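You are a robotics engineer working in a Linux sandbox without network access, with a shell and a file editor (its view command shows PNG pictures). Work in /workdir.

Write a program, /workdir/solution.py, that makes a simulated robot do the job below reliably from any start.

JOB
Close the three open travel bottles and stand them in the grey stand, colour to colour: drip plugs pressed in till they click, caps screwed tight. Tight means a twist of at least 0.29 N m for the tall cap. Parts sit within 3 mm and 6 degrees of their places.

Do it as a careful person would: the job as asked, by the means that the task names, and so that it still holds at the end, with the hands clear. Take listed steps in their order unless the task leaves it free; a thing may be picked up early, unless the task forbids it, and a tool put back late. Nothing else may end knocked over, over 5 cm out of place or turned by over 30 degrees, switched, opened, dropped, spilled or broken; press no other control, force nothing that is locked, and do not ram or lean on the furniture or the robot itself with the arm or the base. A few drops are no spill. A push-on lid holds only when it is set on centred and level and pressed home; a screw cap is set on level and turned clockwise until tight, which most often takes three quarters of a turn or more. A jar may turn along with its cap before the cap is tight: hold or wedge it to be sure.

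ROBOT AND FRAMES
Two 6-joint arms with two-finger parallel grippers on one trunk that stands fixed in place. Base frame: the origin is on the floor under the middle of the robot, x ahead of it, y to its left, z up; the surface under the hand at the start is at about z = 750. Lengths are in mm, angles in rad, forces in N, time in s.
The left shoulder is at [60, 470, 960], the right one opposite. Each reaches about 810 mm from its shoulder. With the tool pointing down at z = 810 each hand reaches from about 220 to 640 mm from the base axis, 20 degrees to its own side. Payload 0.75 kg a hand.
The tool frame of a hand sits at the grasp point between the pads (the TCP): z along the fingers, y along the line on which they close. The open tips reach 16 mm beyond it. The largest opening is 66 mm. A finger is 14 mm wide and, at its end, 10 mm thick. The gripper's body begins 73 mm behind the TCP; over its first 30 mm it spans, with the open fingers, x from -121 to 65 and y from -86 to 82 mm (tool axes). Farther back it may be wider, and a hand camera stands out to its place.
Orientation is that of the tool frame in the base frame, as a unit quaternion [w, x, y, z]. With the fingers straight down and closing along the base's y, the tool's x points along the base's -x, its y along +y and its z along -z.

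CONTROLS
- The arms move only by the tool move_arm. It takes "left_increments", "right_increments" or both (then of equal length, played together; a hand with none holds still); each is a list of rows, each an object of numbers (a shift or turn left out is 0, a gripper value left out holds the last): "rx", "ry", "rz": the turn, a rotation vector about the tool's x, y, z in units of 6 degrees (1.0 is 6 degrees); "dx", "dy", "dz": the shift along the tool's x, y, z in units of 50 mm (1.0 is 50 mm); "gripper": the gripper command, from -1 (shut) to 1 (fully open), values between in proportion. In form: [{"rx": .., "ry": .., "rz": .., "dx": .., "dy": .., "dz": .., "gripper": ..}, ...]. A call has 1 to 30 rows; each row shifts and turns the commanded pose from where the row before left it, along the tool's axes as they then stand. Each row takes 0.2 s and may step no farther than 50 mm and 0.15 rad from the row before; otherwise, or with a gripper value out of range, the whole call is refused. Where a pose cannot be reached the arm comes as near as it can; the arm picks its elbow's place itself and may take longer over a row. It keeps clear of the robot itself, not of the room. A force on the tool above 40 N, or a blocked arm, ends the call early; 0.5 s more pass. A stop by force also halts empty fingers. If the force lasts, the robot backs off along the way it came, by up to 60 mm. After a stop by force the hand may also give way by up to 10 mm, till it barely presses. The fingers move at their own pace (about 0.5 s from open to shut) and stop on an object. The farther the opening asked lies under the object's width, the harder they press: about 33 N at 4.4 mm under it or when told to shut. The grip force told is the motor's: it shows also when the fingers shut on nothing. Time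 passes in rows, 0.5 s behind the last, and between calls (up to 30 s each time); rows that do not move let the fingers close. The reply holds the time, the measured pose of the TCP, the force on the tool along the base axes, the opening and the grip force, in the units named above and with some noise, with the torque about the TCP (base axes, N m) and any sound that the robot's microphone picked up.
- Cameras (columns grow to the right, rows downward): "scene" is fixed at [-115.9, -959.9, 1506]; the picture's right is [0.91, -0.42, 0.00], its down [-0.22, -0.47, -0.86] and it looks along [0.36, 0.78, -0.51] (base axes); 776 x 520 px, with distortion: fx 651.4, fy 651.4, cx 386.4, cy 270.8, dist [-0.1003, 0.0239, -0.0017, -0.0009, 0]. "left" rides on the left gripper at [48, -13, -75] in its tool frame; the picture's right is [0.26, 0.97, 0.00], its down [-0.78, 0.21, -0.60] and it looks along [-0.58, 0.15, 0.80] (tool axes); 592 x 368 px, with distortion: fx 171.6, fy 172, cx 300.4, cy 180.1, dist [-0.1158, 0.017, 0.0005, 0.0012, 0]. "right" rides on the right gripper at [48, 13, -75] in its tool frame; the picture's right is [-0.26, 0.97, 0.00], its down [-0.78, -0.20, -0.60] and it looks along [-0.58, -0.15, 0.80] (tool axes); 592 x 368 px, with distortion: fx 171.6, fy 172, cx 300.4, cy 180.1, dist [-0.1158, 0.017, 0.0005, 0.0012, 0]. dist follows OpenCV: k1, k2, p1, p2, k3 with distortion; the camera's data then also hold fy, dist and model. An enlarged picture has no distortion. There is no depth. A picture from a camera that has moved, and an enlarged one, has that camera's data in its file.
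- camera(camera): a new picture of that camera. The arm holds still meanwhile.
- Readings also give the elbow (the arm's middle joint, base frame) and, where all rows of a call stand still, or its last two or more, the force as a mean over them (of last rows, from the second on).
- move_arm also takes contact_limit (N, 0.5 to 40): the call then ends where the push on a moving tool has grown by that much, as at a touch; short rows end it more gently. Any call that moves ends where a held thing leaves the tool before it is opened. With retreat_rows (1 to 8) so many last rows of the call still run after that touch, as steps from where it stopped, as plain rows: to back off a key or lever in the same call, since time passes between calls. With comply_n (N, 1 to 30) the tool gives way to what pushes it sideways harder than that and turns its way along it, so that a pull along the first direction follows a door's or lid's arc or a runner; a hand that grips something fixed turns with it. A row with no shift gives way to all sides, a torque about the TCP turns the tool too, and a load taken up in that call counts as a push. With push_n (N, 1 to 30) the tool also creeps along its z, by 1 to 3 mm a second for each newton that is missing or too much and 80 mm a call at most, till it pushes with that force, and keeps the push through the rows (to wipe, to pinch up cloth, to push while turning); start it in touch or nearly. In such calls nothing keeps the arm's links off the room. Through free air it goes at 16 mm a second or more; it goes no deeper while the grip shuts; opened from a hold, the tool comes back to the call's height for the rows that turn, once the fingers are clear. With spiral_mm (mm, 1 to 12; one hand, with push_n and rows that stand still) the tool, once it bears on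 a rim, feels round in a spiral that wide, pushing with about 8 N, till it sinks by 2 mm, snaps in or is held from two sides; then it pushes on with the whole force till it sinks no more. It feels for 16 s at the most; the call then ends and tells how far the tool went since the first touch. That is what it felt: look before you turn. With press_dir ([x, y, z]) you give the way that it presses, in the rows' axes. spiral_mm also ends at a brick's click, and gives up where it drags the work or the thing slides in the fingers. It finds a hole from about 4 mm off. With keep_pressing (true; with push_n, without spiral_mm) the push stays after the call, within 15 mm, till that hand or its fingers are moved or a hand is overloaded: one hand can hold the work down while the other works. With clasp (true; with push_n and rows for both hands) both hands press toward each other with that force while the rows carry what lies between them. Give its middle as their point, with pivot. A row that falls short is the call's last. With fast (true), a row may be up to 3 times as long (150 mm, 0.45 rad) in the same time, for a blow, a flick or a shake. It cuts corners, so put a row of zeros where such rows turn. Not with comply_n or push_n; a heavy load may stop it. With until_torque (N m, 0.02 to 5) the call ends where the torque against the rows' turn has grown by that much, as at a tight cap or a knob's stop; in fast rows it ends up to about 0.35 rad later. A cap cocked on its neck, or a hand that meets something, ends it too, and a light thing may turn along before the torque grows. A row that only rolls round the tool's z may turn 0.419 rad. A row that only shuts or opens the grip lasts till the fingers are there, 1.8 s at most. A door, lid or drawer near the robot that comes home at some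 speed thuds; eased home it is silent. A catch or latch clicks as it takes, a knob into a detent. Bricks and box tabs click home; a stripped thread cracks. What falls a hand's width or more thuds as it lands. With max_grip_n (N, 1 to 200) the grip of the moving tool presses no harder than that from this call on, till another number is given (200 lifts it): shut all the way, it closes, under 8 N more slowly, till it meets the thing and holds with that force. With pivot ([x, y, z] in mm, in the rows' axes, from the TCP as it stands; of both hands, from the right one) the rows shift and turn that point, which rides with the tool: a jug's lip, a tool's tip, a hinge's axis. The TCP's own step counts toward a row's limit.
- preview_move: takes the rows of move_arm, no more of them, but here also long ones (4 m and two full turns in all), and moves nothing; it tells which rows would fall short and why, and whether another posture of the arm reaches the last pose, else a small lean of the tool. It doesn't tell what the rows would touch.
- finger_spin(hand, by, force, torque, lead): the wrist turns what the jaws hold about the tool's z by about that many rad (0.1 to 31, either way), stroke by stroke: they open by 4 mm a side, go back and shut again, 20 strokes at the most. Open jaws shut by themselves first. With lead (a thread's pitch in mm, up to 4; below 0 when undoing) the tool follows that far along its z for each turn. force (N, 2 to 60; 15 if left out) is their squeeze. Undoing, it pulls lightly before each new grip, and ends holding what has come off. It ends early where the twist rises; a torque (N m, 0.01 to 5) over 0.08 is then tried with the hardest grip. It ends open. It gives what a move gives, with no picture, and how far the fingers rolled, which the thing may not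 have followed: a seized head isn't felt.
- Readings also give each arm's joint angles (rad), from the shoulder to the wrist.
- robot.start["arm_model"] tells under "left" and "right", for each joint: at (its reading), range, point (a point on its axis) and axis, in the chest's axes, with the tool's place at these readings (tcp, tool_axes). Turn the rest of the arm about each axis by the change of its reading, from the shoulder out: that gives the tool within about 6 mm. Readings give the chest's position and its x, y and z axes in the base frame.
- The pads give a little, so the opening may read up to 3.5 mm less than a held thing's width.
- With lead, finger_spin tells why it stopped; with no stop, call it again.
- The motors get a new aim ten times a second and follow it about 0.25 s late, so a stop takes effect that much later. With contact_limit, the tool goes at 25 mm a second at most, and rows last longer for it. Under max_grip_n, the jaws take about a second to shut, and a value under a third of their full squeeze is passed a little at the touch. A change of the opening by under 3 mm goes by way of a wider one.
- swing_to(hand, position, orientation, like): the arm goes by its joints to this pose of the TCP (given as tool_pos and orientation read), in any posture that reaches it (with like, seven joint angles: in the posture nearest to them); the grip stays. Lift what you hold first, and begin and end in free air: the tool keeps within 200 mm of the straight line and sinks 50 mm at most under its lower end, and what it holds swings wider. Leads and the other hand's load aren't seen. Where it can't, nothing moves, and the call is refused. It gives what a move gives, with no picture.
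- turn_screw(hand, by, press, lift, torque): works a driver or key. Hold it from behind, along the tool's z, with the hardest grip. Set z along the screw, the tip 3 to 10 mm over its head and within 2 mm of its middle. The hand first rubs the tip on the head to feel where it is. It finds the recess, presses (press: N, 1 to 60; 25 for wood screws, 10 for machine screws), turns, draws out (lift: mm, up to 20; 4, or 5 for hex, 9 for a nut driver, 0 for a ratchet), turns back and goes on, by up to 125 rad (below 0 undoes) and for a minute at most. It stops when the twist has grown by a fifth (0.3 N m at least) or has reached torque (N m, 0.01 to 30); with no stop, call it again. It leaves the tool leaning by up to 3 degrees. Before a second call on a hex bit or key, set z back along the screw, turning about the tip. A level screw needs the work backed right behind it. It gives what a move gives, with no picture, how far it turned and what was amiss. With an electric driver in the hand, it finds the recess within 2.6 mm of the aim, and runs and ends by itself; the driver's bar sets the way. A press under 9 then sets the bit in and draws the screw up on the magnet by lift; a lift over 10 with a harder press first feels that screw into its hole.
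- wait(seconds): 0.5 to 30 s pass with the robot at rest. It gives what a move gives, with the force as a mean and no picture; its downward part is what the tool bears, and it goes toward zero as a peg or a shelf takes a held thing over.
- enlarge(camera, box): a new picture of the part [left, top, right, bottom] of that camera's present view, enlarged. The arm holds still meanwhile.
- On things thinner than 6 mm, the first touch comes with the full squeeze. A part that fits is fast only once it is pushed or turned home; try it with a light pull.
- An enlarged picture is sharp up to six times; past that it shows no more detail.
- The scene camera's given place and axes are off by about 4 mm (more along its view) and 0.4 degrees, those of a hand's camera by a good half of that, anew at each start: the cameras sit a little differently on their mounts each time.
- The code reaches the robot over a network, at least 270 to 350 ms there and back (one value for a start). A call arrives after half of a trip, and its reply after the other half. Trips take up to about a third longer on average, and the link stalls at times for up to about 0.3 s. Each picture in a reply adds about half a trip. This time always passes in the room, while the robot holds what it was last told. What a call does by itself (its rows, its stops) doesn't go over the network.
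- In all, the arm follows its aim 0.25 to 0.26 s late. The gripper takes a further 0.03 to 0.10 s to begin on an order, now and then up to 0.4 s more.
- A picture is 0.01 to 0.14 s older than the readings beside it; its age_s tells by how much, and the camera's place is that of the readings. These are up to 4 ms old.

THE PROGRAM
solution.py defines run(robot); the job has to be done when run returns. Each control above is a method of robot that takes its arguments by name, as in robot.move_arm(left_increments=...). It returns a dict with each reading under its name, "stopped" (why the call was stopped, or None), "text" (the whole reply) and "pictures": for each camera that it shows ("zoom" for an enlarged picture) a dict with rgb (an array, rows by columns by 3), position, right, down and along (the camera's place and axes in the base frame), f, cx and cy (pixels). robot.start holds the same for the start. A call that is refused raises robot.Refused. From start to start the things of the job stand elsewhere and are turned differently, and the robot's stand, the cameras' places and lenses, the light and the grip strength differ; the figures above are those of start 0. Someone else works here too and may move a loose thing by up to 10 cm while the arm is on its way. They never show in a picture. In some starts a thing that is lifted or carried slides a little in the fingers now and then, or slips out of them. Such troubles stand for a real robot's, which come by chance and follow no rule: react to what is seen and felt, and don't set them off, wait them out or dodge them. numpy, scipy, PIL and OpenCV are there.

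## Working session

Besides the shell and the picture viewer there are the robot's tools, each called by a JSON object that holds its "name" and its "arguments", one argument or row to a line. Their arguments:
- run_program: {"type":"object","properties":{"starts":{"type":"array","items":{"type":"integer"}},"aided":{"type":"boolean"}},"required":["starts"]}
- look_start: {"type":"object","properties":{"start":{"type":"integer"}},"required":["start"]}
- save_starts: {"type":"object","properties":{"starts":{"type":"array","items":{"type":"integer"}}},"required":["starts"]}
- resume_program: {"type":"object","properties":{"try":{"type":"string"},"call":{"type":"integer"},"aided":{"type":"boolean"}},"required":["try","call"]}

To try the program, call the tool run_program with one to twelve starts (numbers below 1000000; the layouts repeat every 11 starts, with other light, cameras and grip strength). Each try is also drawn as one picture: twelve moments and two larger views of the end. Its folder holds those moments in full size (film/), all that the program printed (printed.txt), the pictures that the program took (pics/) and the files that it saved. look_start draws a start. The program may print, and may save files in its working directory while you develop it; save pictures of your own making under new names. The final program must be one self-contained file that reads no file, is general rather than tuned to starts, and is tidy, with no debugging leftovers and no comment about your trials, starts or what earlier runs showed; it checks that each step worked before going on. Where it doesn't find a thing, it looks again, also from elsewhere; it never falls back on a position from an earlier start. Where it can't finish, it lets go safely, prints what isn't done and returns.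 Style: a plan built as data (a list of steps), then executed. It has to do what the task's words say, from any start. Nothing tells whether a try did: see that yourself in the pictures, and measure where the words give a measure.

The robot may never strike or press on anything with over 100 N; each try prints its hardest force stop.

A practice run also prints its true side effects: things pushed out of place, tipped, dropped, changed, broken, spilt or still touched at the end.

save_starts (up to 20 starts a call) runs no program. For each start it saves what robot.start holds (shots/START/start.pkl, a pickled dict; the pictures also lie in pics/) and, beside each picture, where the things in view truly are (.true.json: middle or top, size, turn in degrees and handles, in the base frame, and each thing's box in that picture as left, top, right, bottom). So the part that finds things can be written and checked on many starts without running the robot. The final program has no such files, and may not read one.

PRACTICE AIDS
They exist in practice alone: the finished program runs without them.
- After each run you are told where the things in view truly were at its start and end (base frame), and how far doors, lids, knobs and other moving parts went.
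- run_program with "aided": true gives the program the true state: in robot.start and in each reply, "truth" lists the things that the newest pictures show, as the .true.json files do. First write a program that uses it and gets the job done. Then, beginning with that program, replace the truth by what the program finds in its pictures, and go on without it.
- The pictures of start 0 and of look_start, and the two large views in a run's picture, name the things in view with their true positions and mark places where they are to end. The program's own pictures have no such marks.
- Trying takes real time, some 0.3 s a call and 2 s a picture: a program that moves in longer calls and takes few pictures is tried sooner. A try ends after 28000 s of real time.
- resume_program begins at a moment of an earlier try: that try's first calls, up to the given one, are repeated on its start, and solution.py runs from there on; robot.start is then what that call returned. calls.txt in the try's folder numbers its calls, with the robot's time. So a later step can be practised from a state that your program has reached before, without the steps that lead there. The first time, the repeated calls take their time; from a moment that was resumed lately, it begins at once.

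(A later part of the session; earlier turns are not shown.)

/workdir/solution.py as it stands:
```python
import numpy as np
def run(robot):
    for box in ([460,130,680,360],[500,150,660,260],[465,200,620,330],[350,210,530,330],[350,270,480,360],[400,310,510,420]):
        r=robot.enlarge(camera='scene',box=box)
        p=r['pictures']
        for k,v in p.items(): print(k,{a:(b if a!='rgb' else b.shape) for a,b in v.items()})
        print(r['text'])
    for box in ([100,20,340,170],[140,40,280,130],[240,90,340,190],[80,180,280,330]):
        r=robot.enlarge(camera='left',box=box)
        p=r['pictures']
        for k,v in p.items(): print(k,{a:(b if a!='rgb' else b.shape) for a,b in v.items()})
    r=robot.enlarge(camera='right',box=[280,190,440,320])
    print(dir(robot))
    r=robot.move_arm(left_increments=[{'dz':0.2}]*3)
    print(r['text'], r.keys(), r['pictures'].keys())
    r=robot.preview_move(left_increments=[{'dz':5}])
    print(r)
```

View /workdir/pics/m0.png

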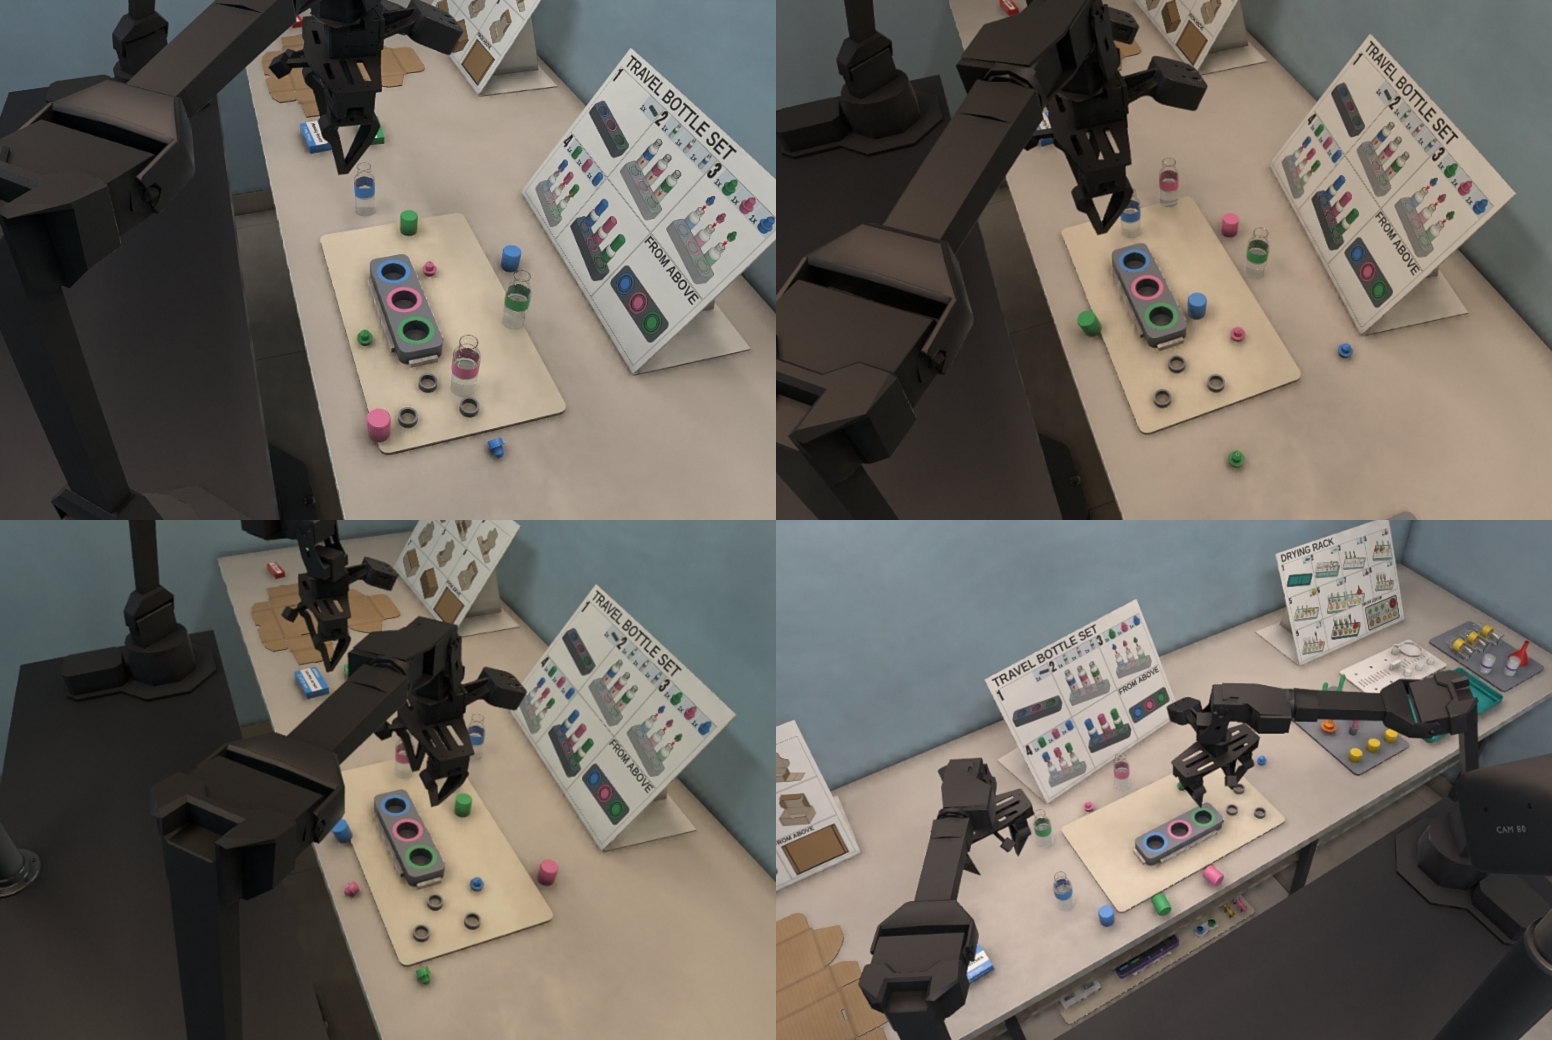

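View /workdir/pics/m1.png

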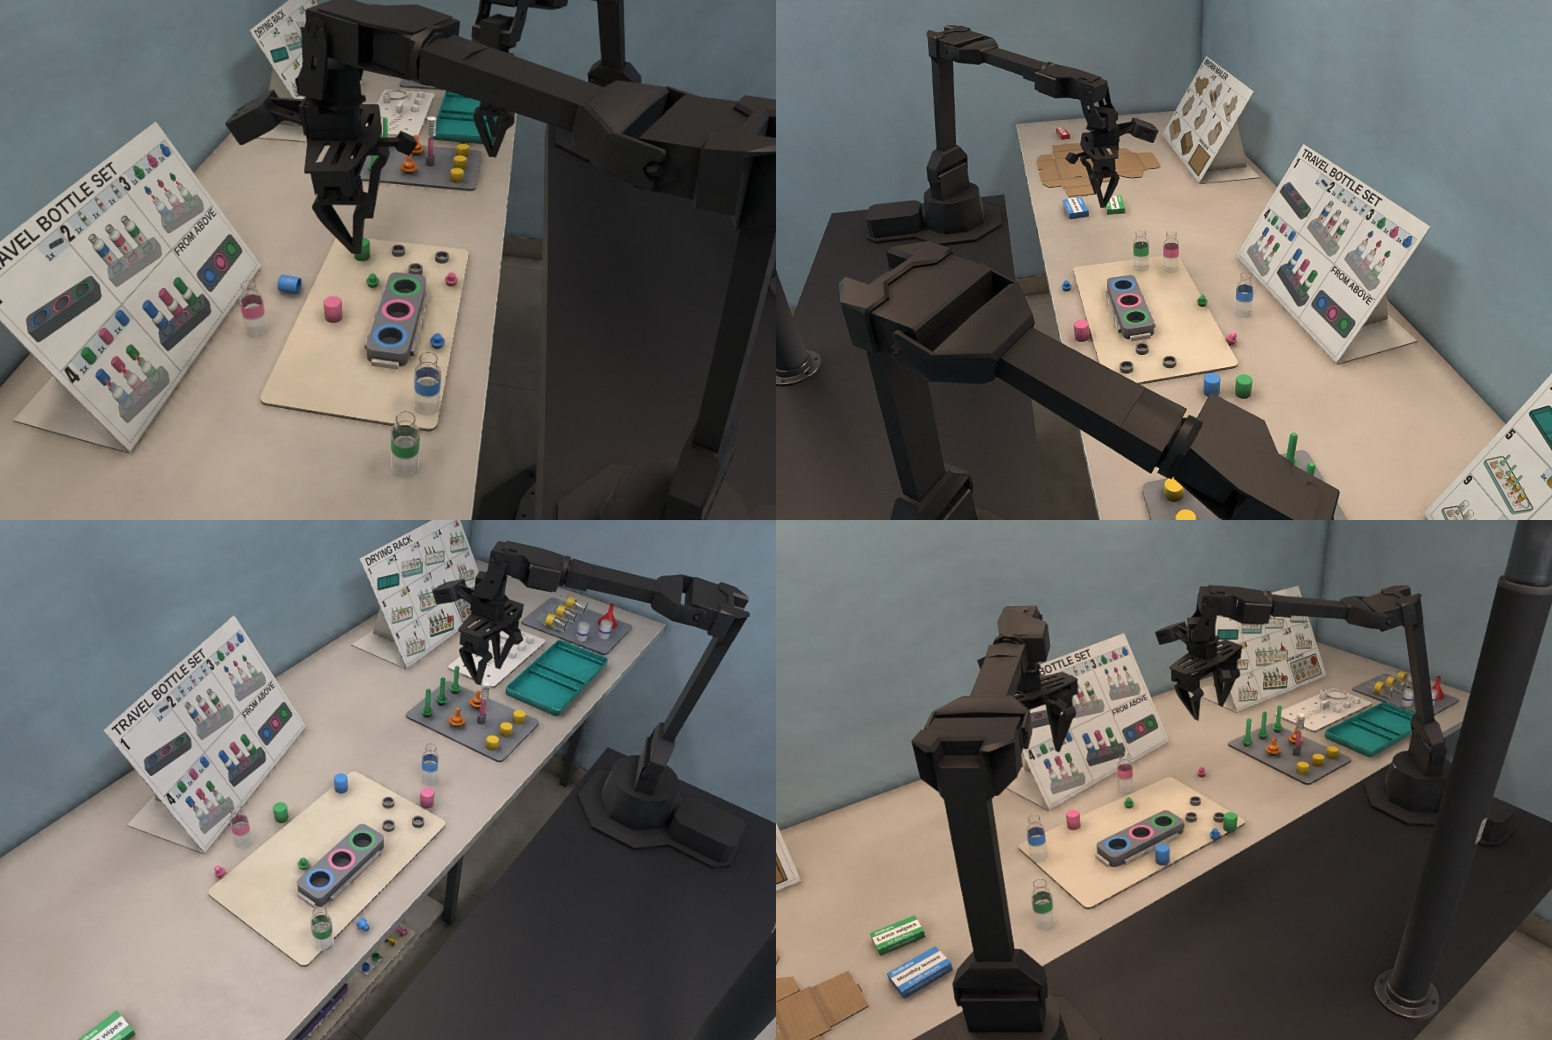

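```bash
cd /workdir; ls runs/002_start0 runs/002_start0/pics; head -c 2500 runs/002_start0/printed.txt; echo ...; grep -n "joints allow" runs/002_start0/printed.txt | cut -c1-300 | head; cat runs/002_start0/calls.txt; grep -n "Refused" runs/002_start0/printed.txt | cut -c1-1500
```

```text
runs/002_start0:
calls.txt
film
film.png
pics
printed.txt
solution.py

runs/002_start0/pics:
000_left.json
000_left.png
000_right.json
000_right.png
000_scene.json
000_scene.png
001_zoom.json
001_zoom.png
002_zoom.json
002_zoom.png
003_zoom.json
003_zoom.png
004_zoom.json
004_zoom.png
005_zoom.json
005_zoom.png
006_zoom.json
006_zoom.png
007_zoom.json
007_zoom.png
008_zoom.json
008_zoom.png
009_zoom.json
009_zoom.png
010_zoom.json
010_zoom.png
011_zoom.json
011_zoom.png
zoom {'position': array([-115.9, -959.9, 1506. ]), 'right': array([ 0.9082, -0.4185,  0.    ]), 'down': array([-0.2154, -0.4675, -0.8574]), 'along': array([ 0.3588,  0.7787, -0.5147]), 'f': 1435.8, 'cx': -25.4, 'cy': 317.5, 'age_s': 0.099, 'rgb': (519, 776, 3)}
2.20 times; it has an f, cx and cy of its own
zoom {'position': array([-115.9, -959.9, 1506. ]), 'right': array([ 0.9082, -0.4185,  0.    ]), 'down': array([-0.2154, -0.4675, -0.8574]), 'along': array([ 0.3588,  0.7787, -0.5147]), 'f': 3012.9, 'cx': -522.3, 'cy': 569.3, 'age_s': 0.11, 'rgb': (519, 776, 3)}
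4.63 times; it has an f, cx and cy of its own
zoom {'position': array([-115.9, -959.9, 1506. ]), 'right': array([ 0.9082, -0.4185,  0.    ]), 'down': array([-0.2154, -0.4675, -0.8574]), 'along': array([ 0.3588,  0.7787, -0.5147]), 'f': 2565.6, 'cx': -234.3, 'cy': 282.1, 'age_s': 0.115, 'rgb': (519, 776, 3)}
3.94 times; it has an f, cx and cy of its own
zoom {'position': array([-115.9, -959.9, 1506. ]), 'right': array([ 0.9082, -0.4185,  0.    ]), 'down': array([-0.2154, -0.4675, -0.8574]), 'along': array([ 0.3588,  0.7787, -0.5147]), 'f': 2793.0, 'cx': 156.1, 'cy': 262.8, 'age_s': 0.116, 'rgb': (519, 776, 3)}
4.29 times; it has an f, cx and cy of its own
zoom {'position': array([-115.9, -959.9, 1506. ]), 'right': array([ 0.9082, -0.4185,  0.    ]), 'down': array([-0.2154, -0.4675, -0.8574]), 'along': array([ 0.3588,  0.7787, -0.5147]), 'f': 3741.3, 'cx': 222.4, 'cy': 4.5, 'age_s': 0.098, 'rgb': (519, 776, 3)}
5.74 times; it has an f, cx and cy of its own
zoom {'position': array([-115.9, -959.9, 1506. ]), 'right': array([ 0.9082, -0.4185,  0.    ]), 'down': array([-0.2154, -0.4675, -0.8574]), 'along': array([ 0.3588,  0.7787, -0.5147]), 'f': 3034.3, 'cx': 65.4, 'cy': -183.0, 'age_s': 0.109, 'rgb': (519, 776, 3)}
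4.66 times; it has an f, cx and cy of its own
zoom {'position': array([ 281.5,  118.7, 1118.7]), 'right': array([-0.2527,  0.9673,  0.023 ]), 'down': array([0.7851, 0.1912, 0.5891]), 'along': array([ 0.5654,  0.1669, -0.8078]), 'f': 336.4, 'cx': 499.4, 'cy': 393.0, 'age_s': 0.114, 'rgb': (373, 592, 3)}
zoom {'position': array([ 281.5,  118.6, 1118.7]), 'right': array([-0.2528,  0.9673,  0.0229]), 'down': array([0.7851, 0.1912, 0.5891]), 'along': array([ 0.5655,  0.1669, -0.8078]), 'f': 533.4, 'cx': 633.1, 'cy': 530.6, 'age_s': 0.092, 'rgb': (373, 592, 3)}
zoom {'position': array([ 281.6,  118.6, 1118.8]), 'right': array([-0.2528,  0.9673,  0.0229]), 'down': array([0.7851, 0.1913, 0.5891]), ...
35:left joints allow a turn about the tool's z of: [3.84, -2.094]
37:chest axes: [[1.0, 0.0, 0.0], [0.0, 1.0, 0.0], [0.0, 0.0, 1.0]] dict_keys(['stopped', 'text', 'time', 'left_tool_pos', 'left_orientation', 'left_wrist_force', 'left_moment', 'left_width', 'left_gripper_force', 'left_joint angles', 'left_elbow', 'right_tool_pos', 'right_orientation', 'right_wrist_
1 0.2 s enlarge
2 0.7 s enlarge
3 1.1 s enlarge
4 1.6 s enlarge
5 2.0 s enlarge
6 2.5 s enlarge
7 3.0 s enlarge
8 3.5 s enlarge
9 3.9 s enlarge
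10 4.3 s enlarge
11 4.8 s enlarge
12 6.4 s move_arm
13 6.7 s preview_move
17:['Refused', '__class__', '__delattr__', '__dict__', '__dir__', '__doc__', '__eq__', '__firstlineno__', '__format__', '__ge__', '__getattr__', '__getattribute__', '__getstate__', '__gt__', '__hash__', '__init__', '__init_subclass__', '__le__', '__lt__', '__module__', '__ne__', '__new__', '__reduce__', '__reduce_ex__', '__repr__', '__setattr__', '__sizeof__', '__static_attributes__', '__str__', '__subclasshook__', '__weakref__', '_answer', '_n', 'start']
```

```bash
cd /workdir; sed -n 18,36p runs/002_start0/printed.txt | cut -c1-200; cat > mont.py <<'E'
import sys
from PIL import Image
def mont(paths,out,cols=2,scale=1.0):
    ims=[Image.open(p).convert('RGB') for p in paths]
    w=max(i.width for i in ims);h=max(i.height for i in ims)
    rows=(len(ims)+cols-1)//cols
    W=Image.new('RGB',(w*cols,h*rows))
    for i,im in enumerate(ims): W.paste(im,(w*(i%cols),h*(i//cols)))
    if scale!=1: W=W.resize((int(W.width*scale),int(W.height*scale)),Image.LANCZOS)
    W.save(out)
if __name__=='__main__':
    mont(sys.argv[4:],sys.argv[1],int(sys.argv[2]),float(sys.argv[3]))
E
P=runs/002_start0/pics; python3 mont.py pics/a.png 2 1 $P/002_zoom.png $P/003_zoom.png $P/005_zoom.png $P/006_zoom.png;  python3 mont.py pics/b.png 2 1 $P/004_zoom.png $P/008_zoom.png $P/009_zoom.png $P/011_zoom.png
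```

```text
time: 6.4
left_tool_pos: [328.4, 131.6, 1016.9]
left_orientation: [-0.006, 0.002, 1.0, 0.007]
left_wrist_force: [1.2, -1.9, 1.0]
left_moment: [0.02, 0.0, 0.0]
left_width: 66.1
left_gripper_force: 0.1
left_joint angles: [0.899, 0.265, 0.0, 1.363, 0.002, 1.532, 0.895]
left_elbow: [143.1, 360.2, 1231.2]
right_tool_pos: [265.5, -114.9, 1079.8]
right_orientation: [-0.005, -0.002, 1.0, -0.008]
right_wrist_force: [0.6, 1.8, 1.5]
right_moment: [-0.04, -0.01, -0.04]
right_width: 66.0
right_gripper_force: 0.0
right_joint angles: [1.045, 0.194, 0.0, 1.253, 0.002, 1.712, 1.042]
right_elbow: [116.9, -369.9, 1241.9]
left joints allow a turn about the tool's z of: [3.84, -2.094]
chest position: [-0.0, -0.1, 960.0]
```

View /workdir/pics/a.png

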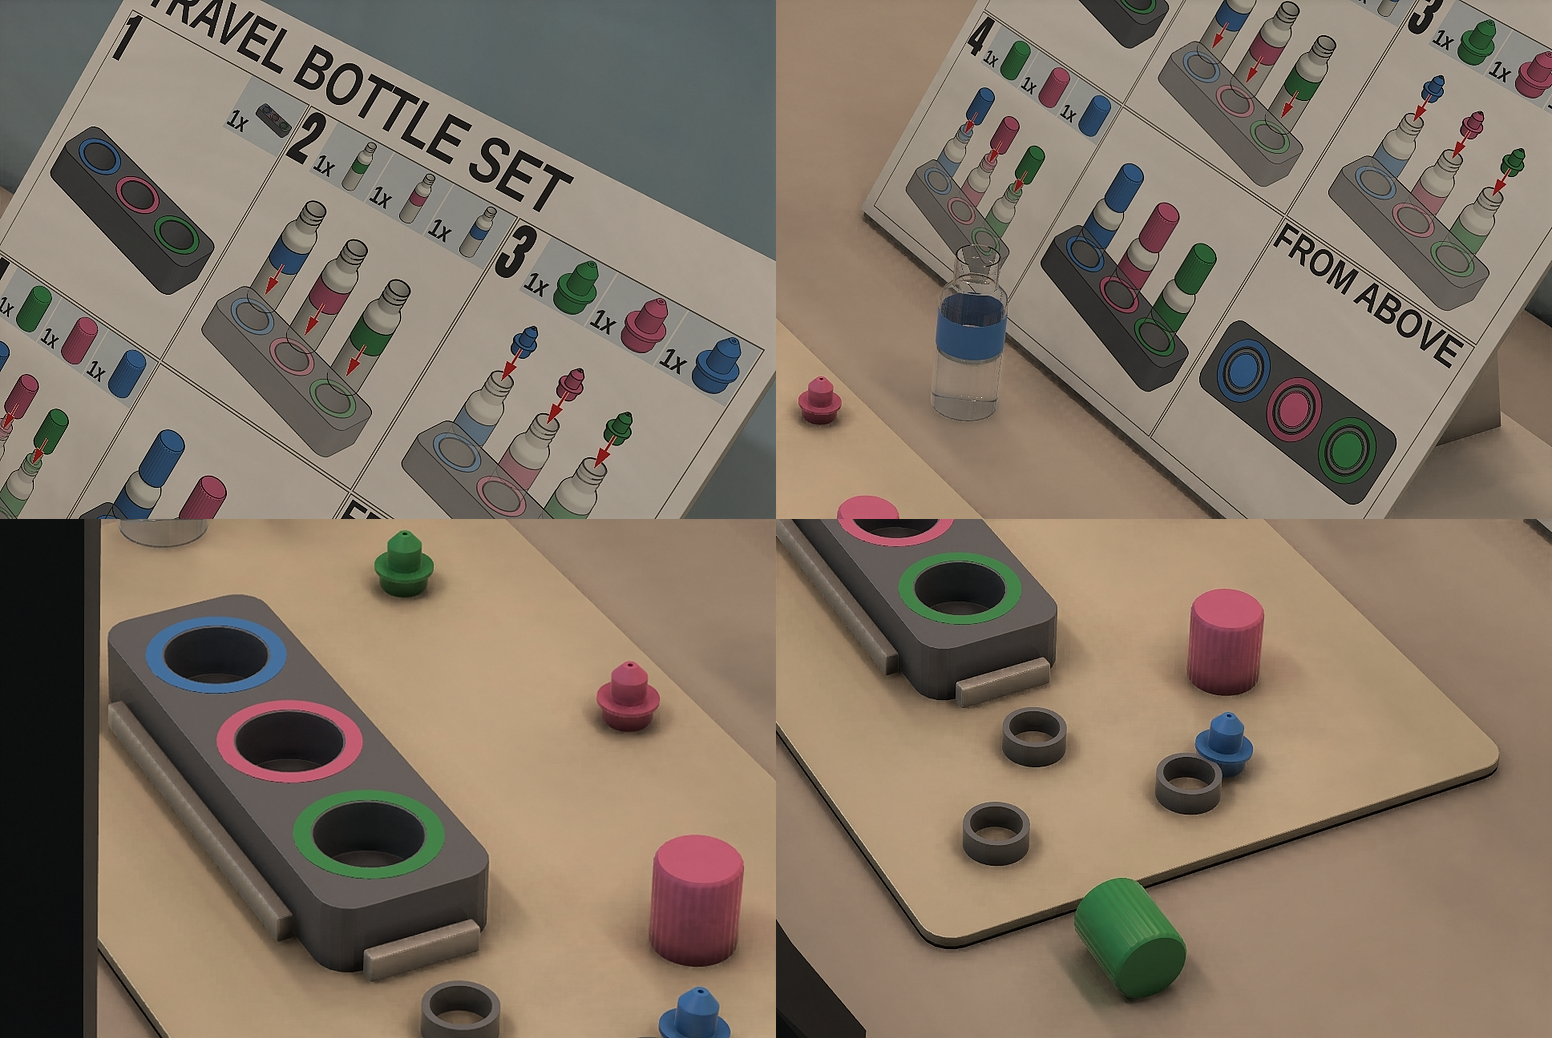

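View /workdir/pics/b.png

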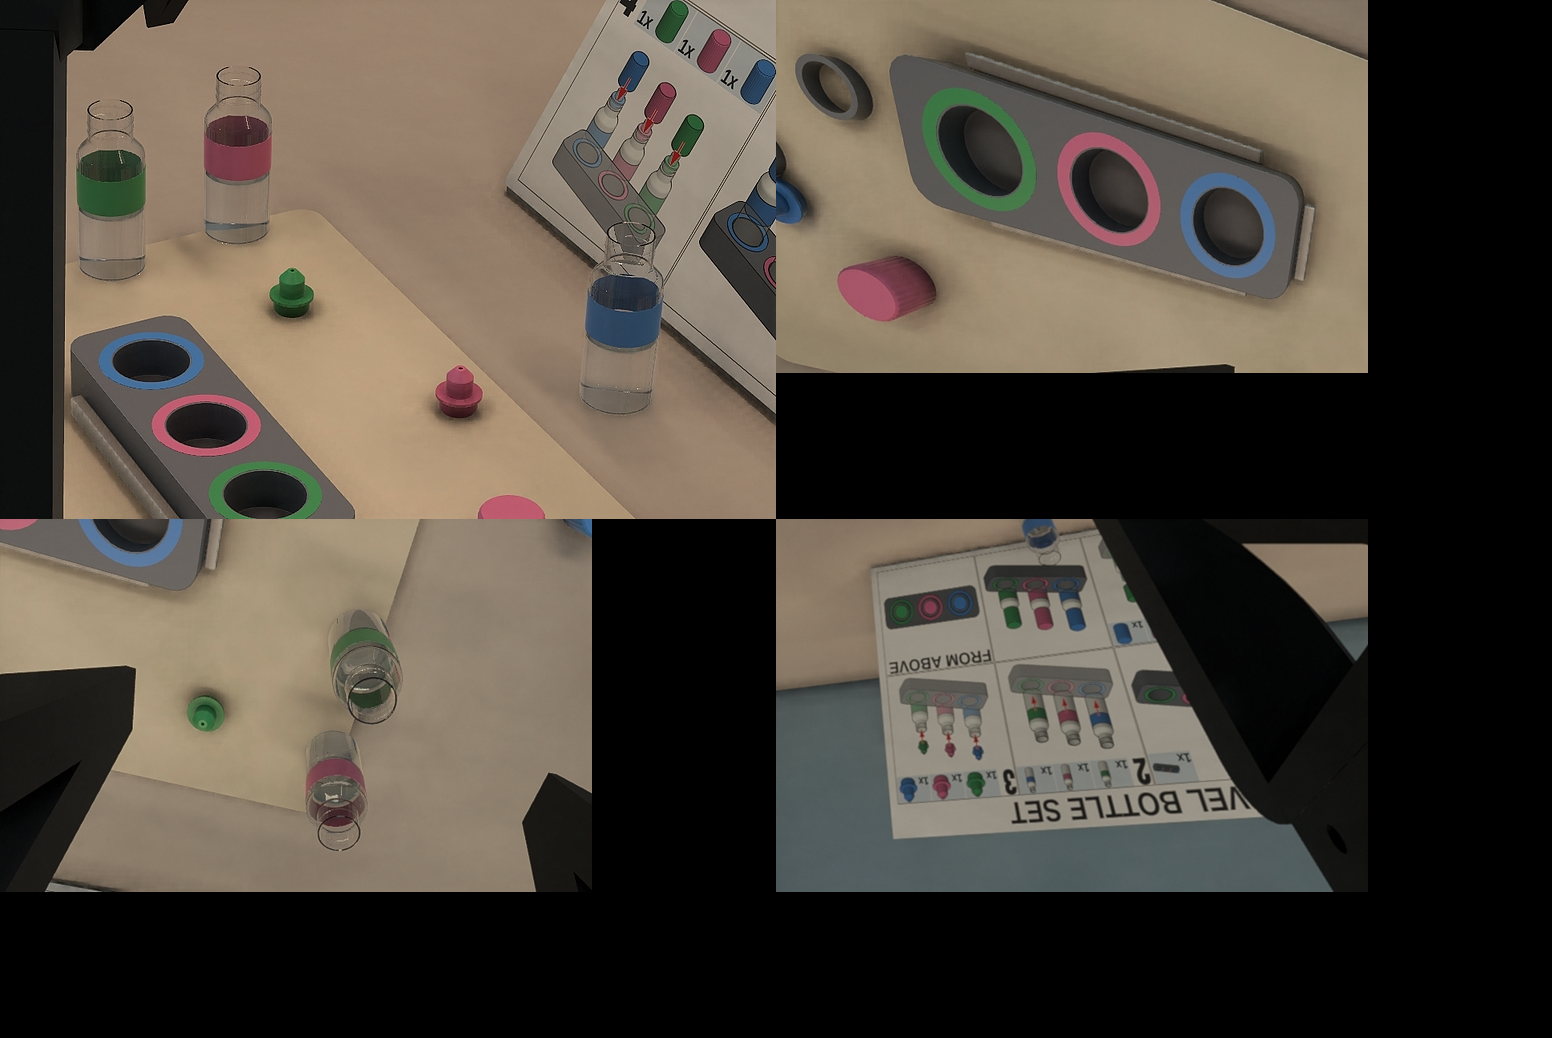

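```bash
mkdir -p /workdir/dev && cd /workdir/dev && cat > base0.py <<'E'
import numpy as np, pickle, cv2
from scipy.spatial.transform import Rotation as Rot
def quat_R(q): return Rot.from_quat([q[1],q[2],q[3],q[0]]).as_matrix()
def R_quat(R):
    q=Rot.from_matrix(R).as_quat(); return [float(q[3]),float(q[0]),float(q[1]),float(q[2])]
def rv(v): return Rot.from_rotvec(v).as_matrix()
def lg(R): return Rot.from_matrix(R).as_rotvec()
DOWN=np.diag([-1.,1,-1])
SH={'left':np.array([60,470,960.]),'right':np.array([60,-470,960.])}
def toolR(az,tilt=0,roll=0):
    # az: heading of the tool's -x side (deg), tilt: fingers swing toward az
    return rv([0,0,np.radians(az)])@rv([0,-np.radians(tilt),0])@DOWN@rv([0,0,np.radians(roll)])
def azim(h,p): return np.degrees(np.arctan2(p[1]-SH[h][1],p[0]-SH[h][0]))
class Exp:
    def __init__(s,robot):
        s.r=robot; s.last=robot.start; s.log=[]; s.cmd={h:s.pose(h) for h in SH}; s.n=0
    def pose(s,h): return np.array(s.last[h+'_tool_pos']),quat_R(s.last[h+'_orientation'])
    def rec(s,tag,r):
        s.n+=1
        if 'left_tool_pos' in r: s.last=r
        d={k:v for k,v in r.items() if k!='pictures'}
        d['pics']={k:{a:b for a,b in v.items() if a!='rgb'} for k,v in r['pictures'].items()}
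        s.log.append(dict(n=s.n,tag=tag,r=d,cmd={h:(s.cmd[h][0].copy(),s.cmd[h][1].copy()) for h in SH}))
        return r
    def show(s,h,tag=''):
        p,R=s.pose(h); r=s.last
        print(s.n,tag,h,'t',r['time'],'p',p,'err',np.round(p-s.cmd[h][0],1),'rot',np.round(np.degrees(lg(R@s.cmd[h][1].T)),1),'F',r[h+'_wrist_force'],'M',r[h+'_moment'],'w',r[h+'_width'],r[h+'_gripper_force'],r['stopped'] or '',{k:v for k,v in r.items() if 'sound' in k or 'hear' in k} or '')
    def rows(s,h,p,R,step=30,rstep=0.12,grip=None):
        p0,R0=s.cmd[h]; w=lg(R0.T@R); d=np.array(p)-p0
        n=max(1,int(np.ceil(max(np.linalg.norm(d)/step,np.linalg.norm(w)/rstep))))
        out=[]
        for i in range(n):
            Ri=R0@rv(w*i/n); t=Ri.T@d/n/50; a=w/n/np.radians(6)
            row=dict(dx=float(t[0]),dy=float(t[1]),dz=float(t[2]),rx=float(a[0]),ry=float(a[1]),rz=float(a[2]))
            if grip is not None: row['gripper']=grip
            out.append(row)
        return out
    def go(s,h,p,R=None,tag='go',step=30,grip=None,hold=0,**kw):
        R=s.cmd[h][1] if R is None else R
        rows=s.rows(h,p,R,step,grip=grip)+[{}]*hold
        s.cmd[h]=(np.array(p,float),R)
        for i in range(0,len(rows),30):
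            r=s.rec(tag,s.r.move_arm(**{h+'_increments':rows[i:i+30]},**kw))
        return r
    def by(s,h,d,**kw): return s.go(h,s.cmd[h][0]+d,**kw)
    def swing(s,h,p,R,tag='swing',**kw):
        try:
            r=s.r.swing_to(hand=h,position=[float(x) for x in p],orientation=R_quat(R),**kw)
        except s.r.Refused as e:
            s.n+=1; print('refused',e); return None
        s.cmd[h]=(np.array(p,float),R); return s.rec(tag,r)
    def cam(s,c,tag='cam'): return s.rec(tag,s.r.camera(camera=c))
    def zoom(s,c,box,tag='zoom'): return s.rec(tag,s.r.enlarge(camera=c,box=[int(round(b)) for b in box]))
    def save(s): pickle.dump(s.log,open('log.pkl','wb'))
def proj(c,P):
    P=np.atleast_2d(P)-c['position']; X=P@np.array([c['right'],c['down'],c['along']]).T
    x=X[:,0]/X[:,2];y=X[:,1]/X[:,2]
    if 'dist' in c:
        k1,k2,p1,p2,k3=c['dist']; r2=x*x+y*y; g=1+k1*r2+k2*r2*r2+k3*r2**3
        x,y=x*g+2*p1*x*y+p2*(r2+2*x*x),y*g+p1*(r2+2*y*y)+2*p2*x*y
    return np.c_[c['f']*x+c['cx'],c.get('fy',c['f'])*y+c['cy']]
def handcam(e,h):
    c0=e.r.start['pictures'][h]; p0=np.array(e.r.start[h+'_tool_pos']); R0=quat_R(e.r.start[h+'_orientation'])
    p,R=e.pose(h); D=R@R0.T; c=dict(c0)
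    c['position']=p+D@(c0['position']-p0)
    for k in('right','down','along'): c[k]=D@c0[k]
    return c
def boxof(c,P,m=10):
    u=proj(c,P); H,W=c['rgb'].shape[:2]
    return [max(0,u[:,0].min()-m),max(0,u[:,1].min()-m),min(W,u[:,0].max()+m),min(H,u[:,1].max()+m)]
E
cat > e1.py <<'E'
def run(robot):
    e=Exp(robot); sc=robot.start['pictures']['scene']
    st=np.array([t for t in robot.start['truth'] if t['name']=='bottle stand'][0]['centre'])
    corners=np.array([[st[0]+a,st[1]+b,782] for a in(-31,31) for b in(-95,95)])
    e.swing('left',[300,350,1000],toolR(0)); e.show('left')
    h='right'
    p=np.array([348,-71,900.]); e.swing(h,p,toolR(azim(h,p))); e.show(h)
    e.rec('wait',robot.wait(seconds=1)); e.show(h,'wait')
    for ax in range(3):
        for s in (2,2,2,2,2,2,-2,-2,-2,-2,-2,-2,-2,-2,2,2):
            d=np.zeros(3); d[ax]=s; e.by(h,d); e.show(h,str(d))
    for hh in('right','left'):
        sg=-1 if hh=='right' else 1
        if hh=='left': e.swing('right',[300,-350,1000],toolR(0))
        for p,tilt,roll in (([348,60,900],0,0),([348,60,900],0,45),([348,60,900],0,-45),([348,60,900],0,90),([348,60,900],0,-90),([348,60,940],0,0),([400,100,900],0,0),([300,140,930],0,0),([400,100,1000],0,0),([400,0,920],20,0),([348,60,920],-15,0),([348,60,920],30,180),([300,80,940],50,180),([300,100,950],70,180),([450,-50,930],30,0)):
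            p=np.array([p[0],sg*p[1],p[2]],float)
            if e.swing(hh,p,toolR(azim(hh,p),tilt,roll)) is None: continue
            e.show(hh,f'{tilt} {roll}')
            e.zoom(hh,boxof(handcam(e,hh),corners,25))
    e.save()
E
cat base0.py e1.py > ../solution.py
```

```text
(no output)
```

{"name": "run_program", "arguments": {
  "starts": [0],
  "aided": true
}}

```text
start 0: the program ran to its end; ended at 126 s after 108 calls; force stops 0; side effects: none; picture: runs/003_start0/film.png
truly, at the start (base frame, mm): blue-banded bottle middle [559.0, -31.0, 796.0], turned 63.0 degrees; pink-banded bottle middle [459.0, 182.0, 802.0], turned 126.0 degrees; green-banded bottle middle [384.0, 176.0, 802.0], turned 137.0 degrees; drip plug middle [404.0, -187.0, 768.0], turned 160.0 degrees; tall cap middle [284.0, 272.0, 766.0], turned -178.0 degrees; drip plug middle [480.0, -15.0, 767.0], turned 162.0 degrees; tall cap middle [434.0, -137.0, 772.0], turned 139.0 degrees; drip plug middle [449.0, 99.0, 767.0], turned -168.0 degrees; tall cap middle [318.0, -265.0, 764.0], turned -2.0 degrees; bottle stand middle [348.0, -11.0, 769.0], turned -90.0 degrees; bottle board middle [383.0, -21.0, 758.0], turned -90.0 degrees
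truly, at the end (base frame, mm): blue-banded bottle middle [559.0, -31.0, 796.0], turned 63.0 degrees; pink-banded bottle middle [459.0, 182.0, 802.0], turned 126.0 degrees; green-banded bottle middle [384.0, 176.0, 802.0], turned 137.0 degrees; drip plug middle [404.0, -187.0, 768.0], turned 160.0 degrees; tall cap middle [284.0, 272.0, 766.0], turned -178.0 degrees; drip plug middle [480.0, -15.0, 767.0], turned 162.0 degrees; tall cap middle [434.0, -137.0, 772.0], turned 139.0 degrees; drip plug middle [449.0, 99.0, 767.0], turned -168.0 degrees; tall cap middle [318.0, -265.0, 764.0], turned -2.0 degrees; bottle board middle [383.0, -21.0, 758.0], turned -90.0 degrees; bottle stand middle [348.0, -11.0, 769.0], turned -90.0 degrees; washed cap middle [311.0, -485.0, 767.0], turned -90.0 degrees; bottle leaflet middle [712.0, -42.0, 883.0], turned -90.0 degrees; bottle brush middle [378.0, -545.0, 812.0], turned -90.0 degrees; short peg middle [418.0, -500.0, 780.0], turned -90.0 degrees; washed cap middle [311.0, -545.0, 767.0], turned -90.0 degrees
  -2.7 -7.2] rot [-0.9  0.8 -0.2] F [0.8, 1.0, 2.1] M [-0.03, -0.02, -0.03] w 66.0 0.1  
72 -15 0 right t 80.2 p [347.7 -63.8 910.9] err [-0.3 -3.8 -9.1] rot [-1.   0.6 -0.3] F [-4.7, -6.8, 0.1] M [0.04, 0.02, -0.04] w 66.0 0.0  
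refused it found no way there; nothing moved
75 50 180 right t 84.1 p [300.4 -82.5 927.9] err [  0.4  -2.5 -12.1] rot [-1.4  1.  -0.8] F [2.6, 3.5, -1.3] M [-0.04, 0.04, -0.03] w 66.0 0.1  
refused it found no way there; nothing moved
78 30 0 right t 88.0 p [445.6  48.1 915.8] err [ -4.4  -1.9 -14.2] rot [-1.7  0.8  0.6] F [-4.5, -6.5, 0.4] M [0.01, -0.05, 0.05] w 66.0 0.0  
81 0 0 left t 92.8 p [345.   65.4 891.2] err [-3.   5.4 -8.8] rot [1.3 0.7 0.4] F [-2.9, 4.8, 0.1] M [0.04, 0.01, 0.04] w 66.1 0.0  
83 0 45 left t 94.8 p [345.3  64.5 891. ] err [-2.7  4.5 -9. ] rot [1.4 0.9 0.7] F [-4.6, 4.9, -0.1] M [-0.13, -0.02, 0.09] w 66.1 0.1  
85 0 -45 left t 97.4 p [346.1  62.1 890.6] err [-1.9  2.1 -9.4] rot [ 0.9  0.7 -0.6] F [-0.6, 0.4, 0.7] M [0.0, -0.01, -0.04] w 66.1 0.1  
87 0 90 left t 100.6 p [347.   62.1 890.4] err [-1.   2.1 -9.6] rot [0.8 0.6 0.4] F [1.4, -0.5, 2.1] M [0.04, 0.01, 0.09] w 66.1 0.0  
89 0 -90 left t 104.4 p [345.9  63.7 890.3] err [-2.1  3.7 -9.7] rot [ 1.3  0.9 -0.4] F [-2.2, 3.2, 0.4] M [-0.02, 0.01, -0.1] w 66.1 0.1  
91 0 0 left t 107.0 p [345.2  64.8 918.2] err [ -2.8   4.8 -21.8] rot [2.3 1.5 0.5] F [-0.7, -0.2, -2.7] M [-0.04, -0.05, 0.05] w 66.1 0.1  
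93 0 0 left t 108.6 p [400.8 103.3 895.8] err [ 0.8  3.3 -4.2] rot [0.5 0.5 0.5] F [1.5, -0.9, 1.3] M [0.03, 0.03, 0.07] w 66.1 0.1  
95 0 0 left t 110.6 p [300.8 141.9 918.2] err [  0.8   1.9 -11.8] rot [1.3 1.1 0.5] F [2.8, -5.2, -0.6] M [0.05, 0.02, 0.03] w 66.1 0.0  
97 0 0 left t 112.8 p [396.4 100.5 990.3] err [-3.6  0.5 -9.7] rot [ 0.9  0.9 -0.4] F [-4.7, 5.4, -2.5] M [-0.02, -0.04, 0.01] w 66.1 0.0  
99 20 0 left t 115.0 p [399.7   2.4 912.9] err [-0.3  2.4 -7.1] rot [ 1.   0.5 -0. ] F [0.4, 0.5, 1.5] M [0.02, 0.03, -0.09] w 66.1 0.0  
101 -15 0 left t 117.3 p [347.4  63.7 911. ] err [-0.6  3.7 -9. ] rot [0.8 0.6 0.2] F [-4.1, 7.1, -0.3] M [-0.07, -0.03, -0.07] w 66.1 0.1  
refused it found no way there; nothing moved
104 50 180 left t 121.3 p [301.1  82.4 927.8] err [  1.1   2.4 -12.2] rot [1.5 1.3 0.9] F [2.5, -3.2, -0.9] M [0.07, 0.07, 0.06] w 66.1 0.1  
refused it found no way there; nothing moved
107 30 0 left t 125.2 p [445.2 -47.  915.7] err [ -4.8   3.  -14.3] rot [ 1.5  0.7 -0.9] F [-4.4, 5.7, 0.1] M [0.03, -0.08, -0.07] w 66.1 0.1
```

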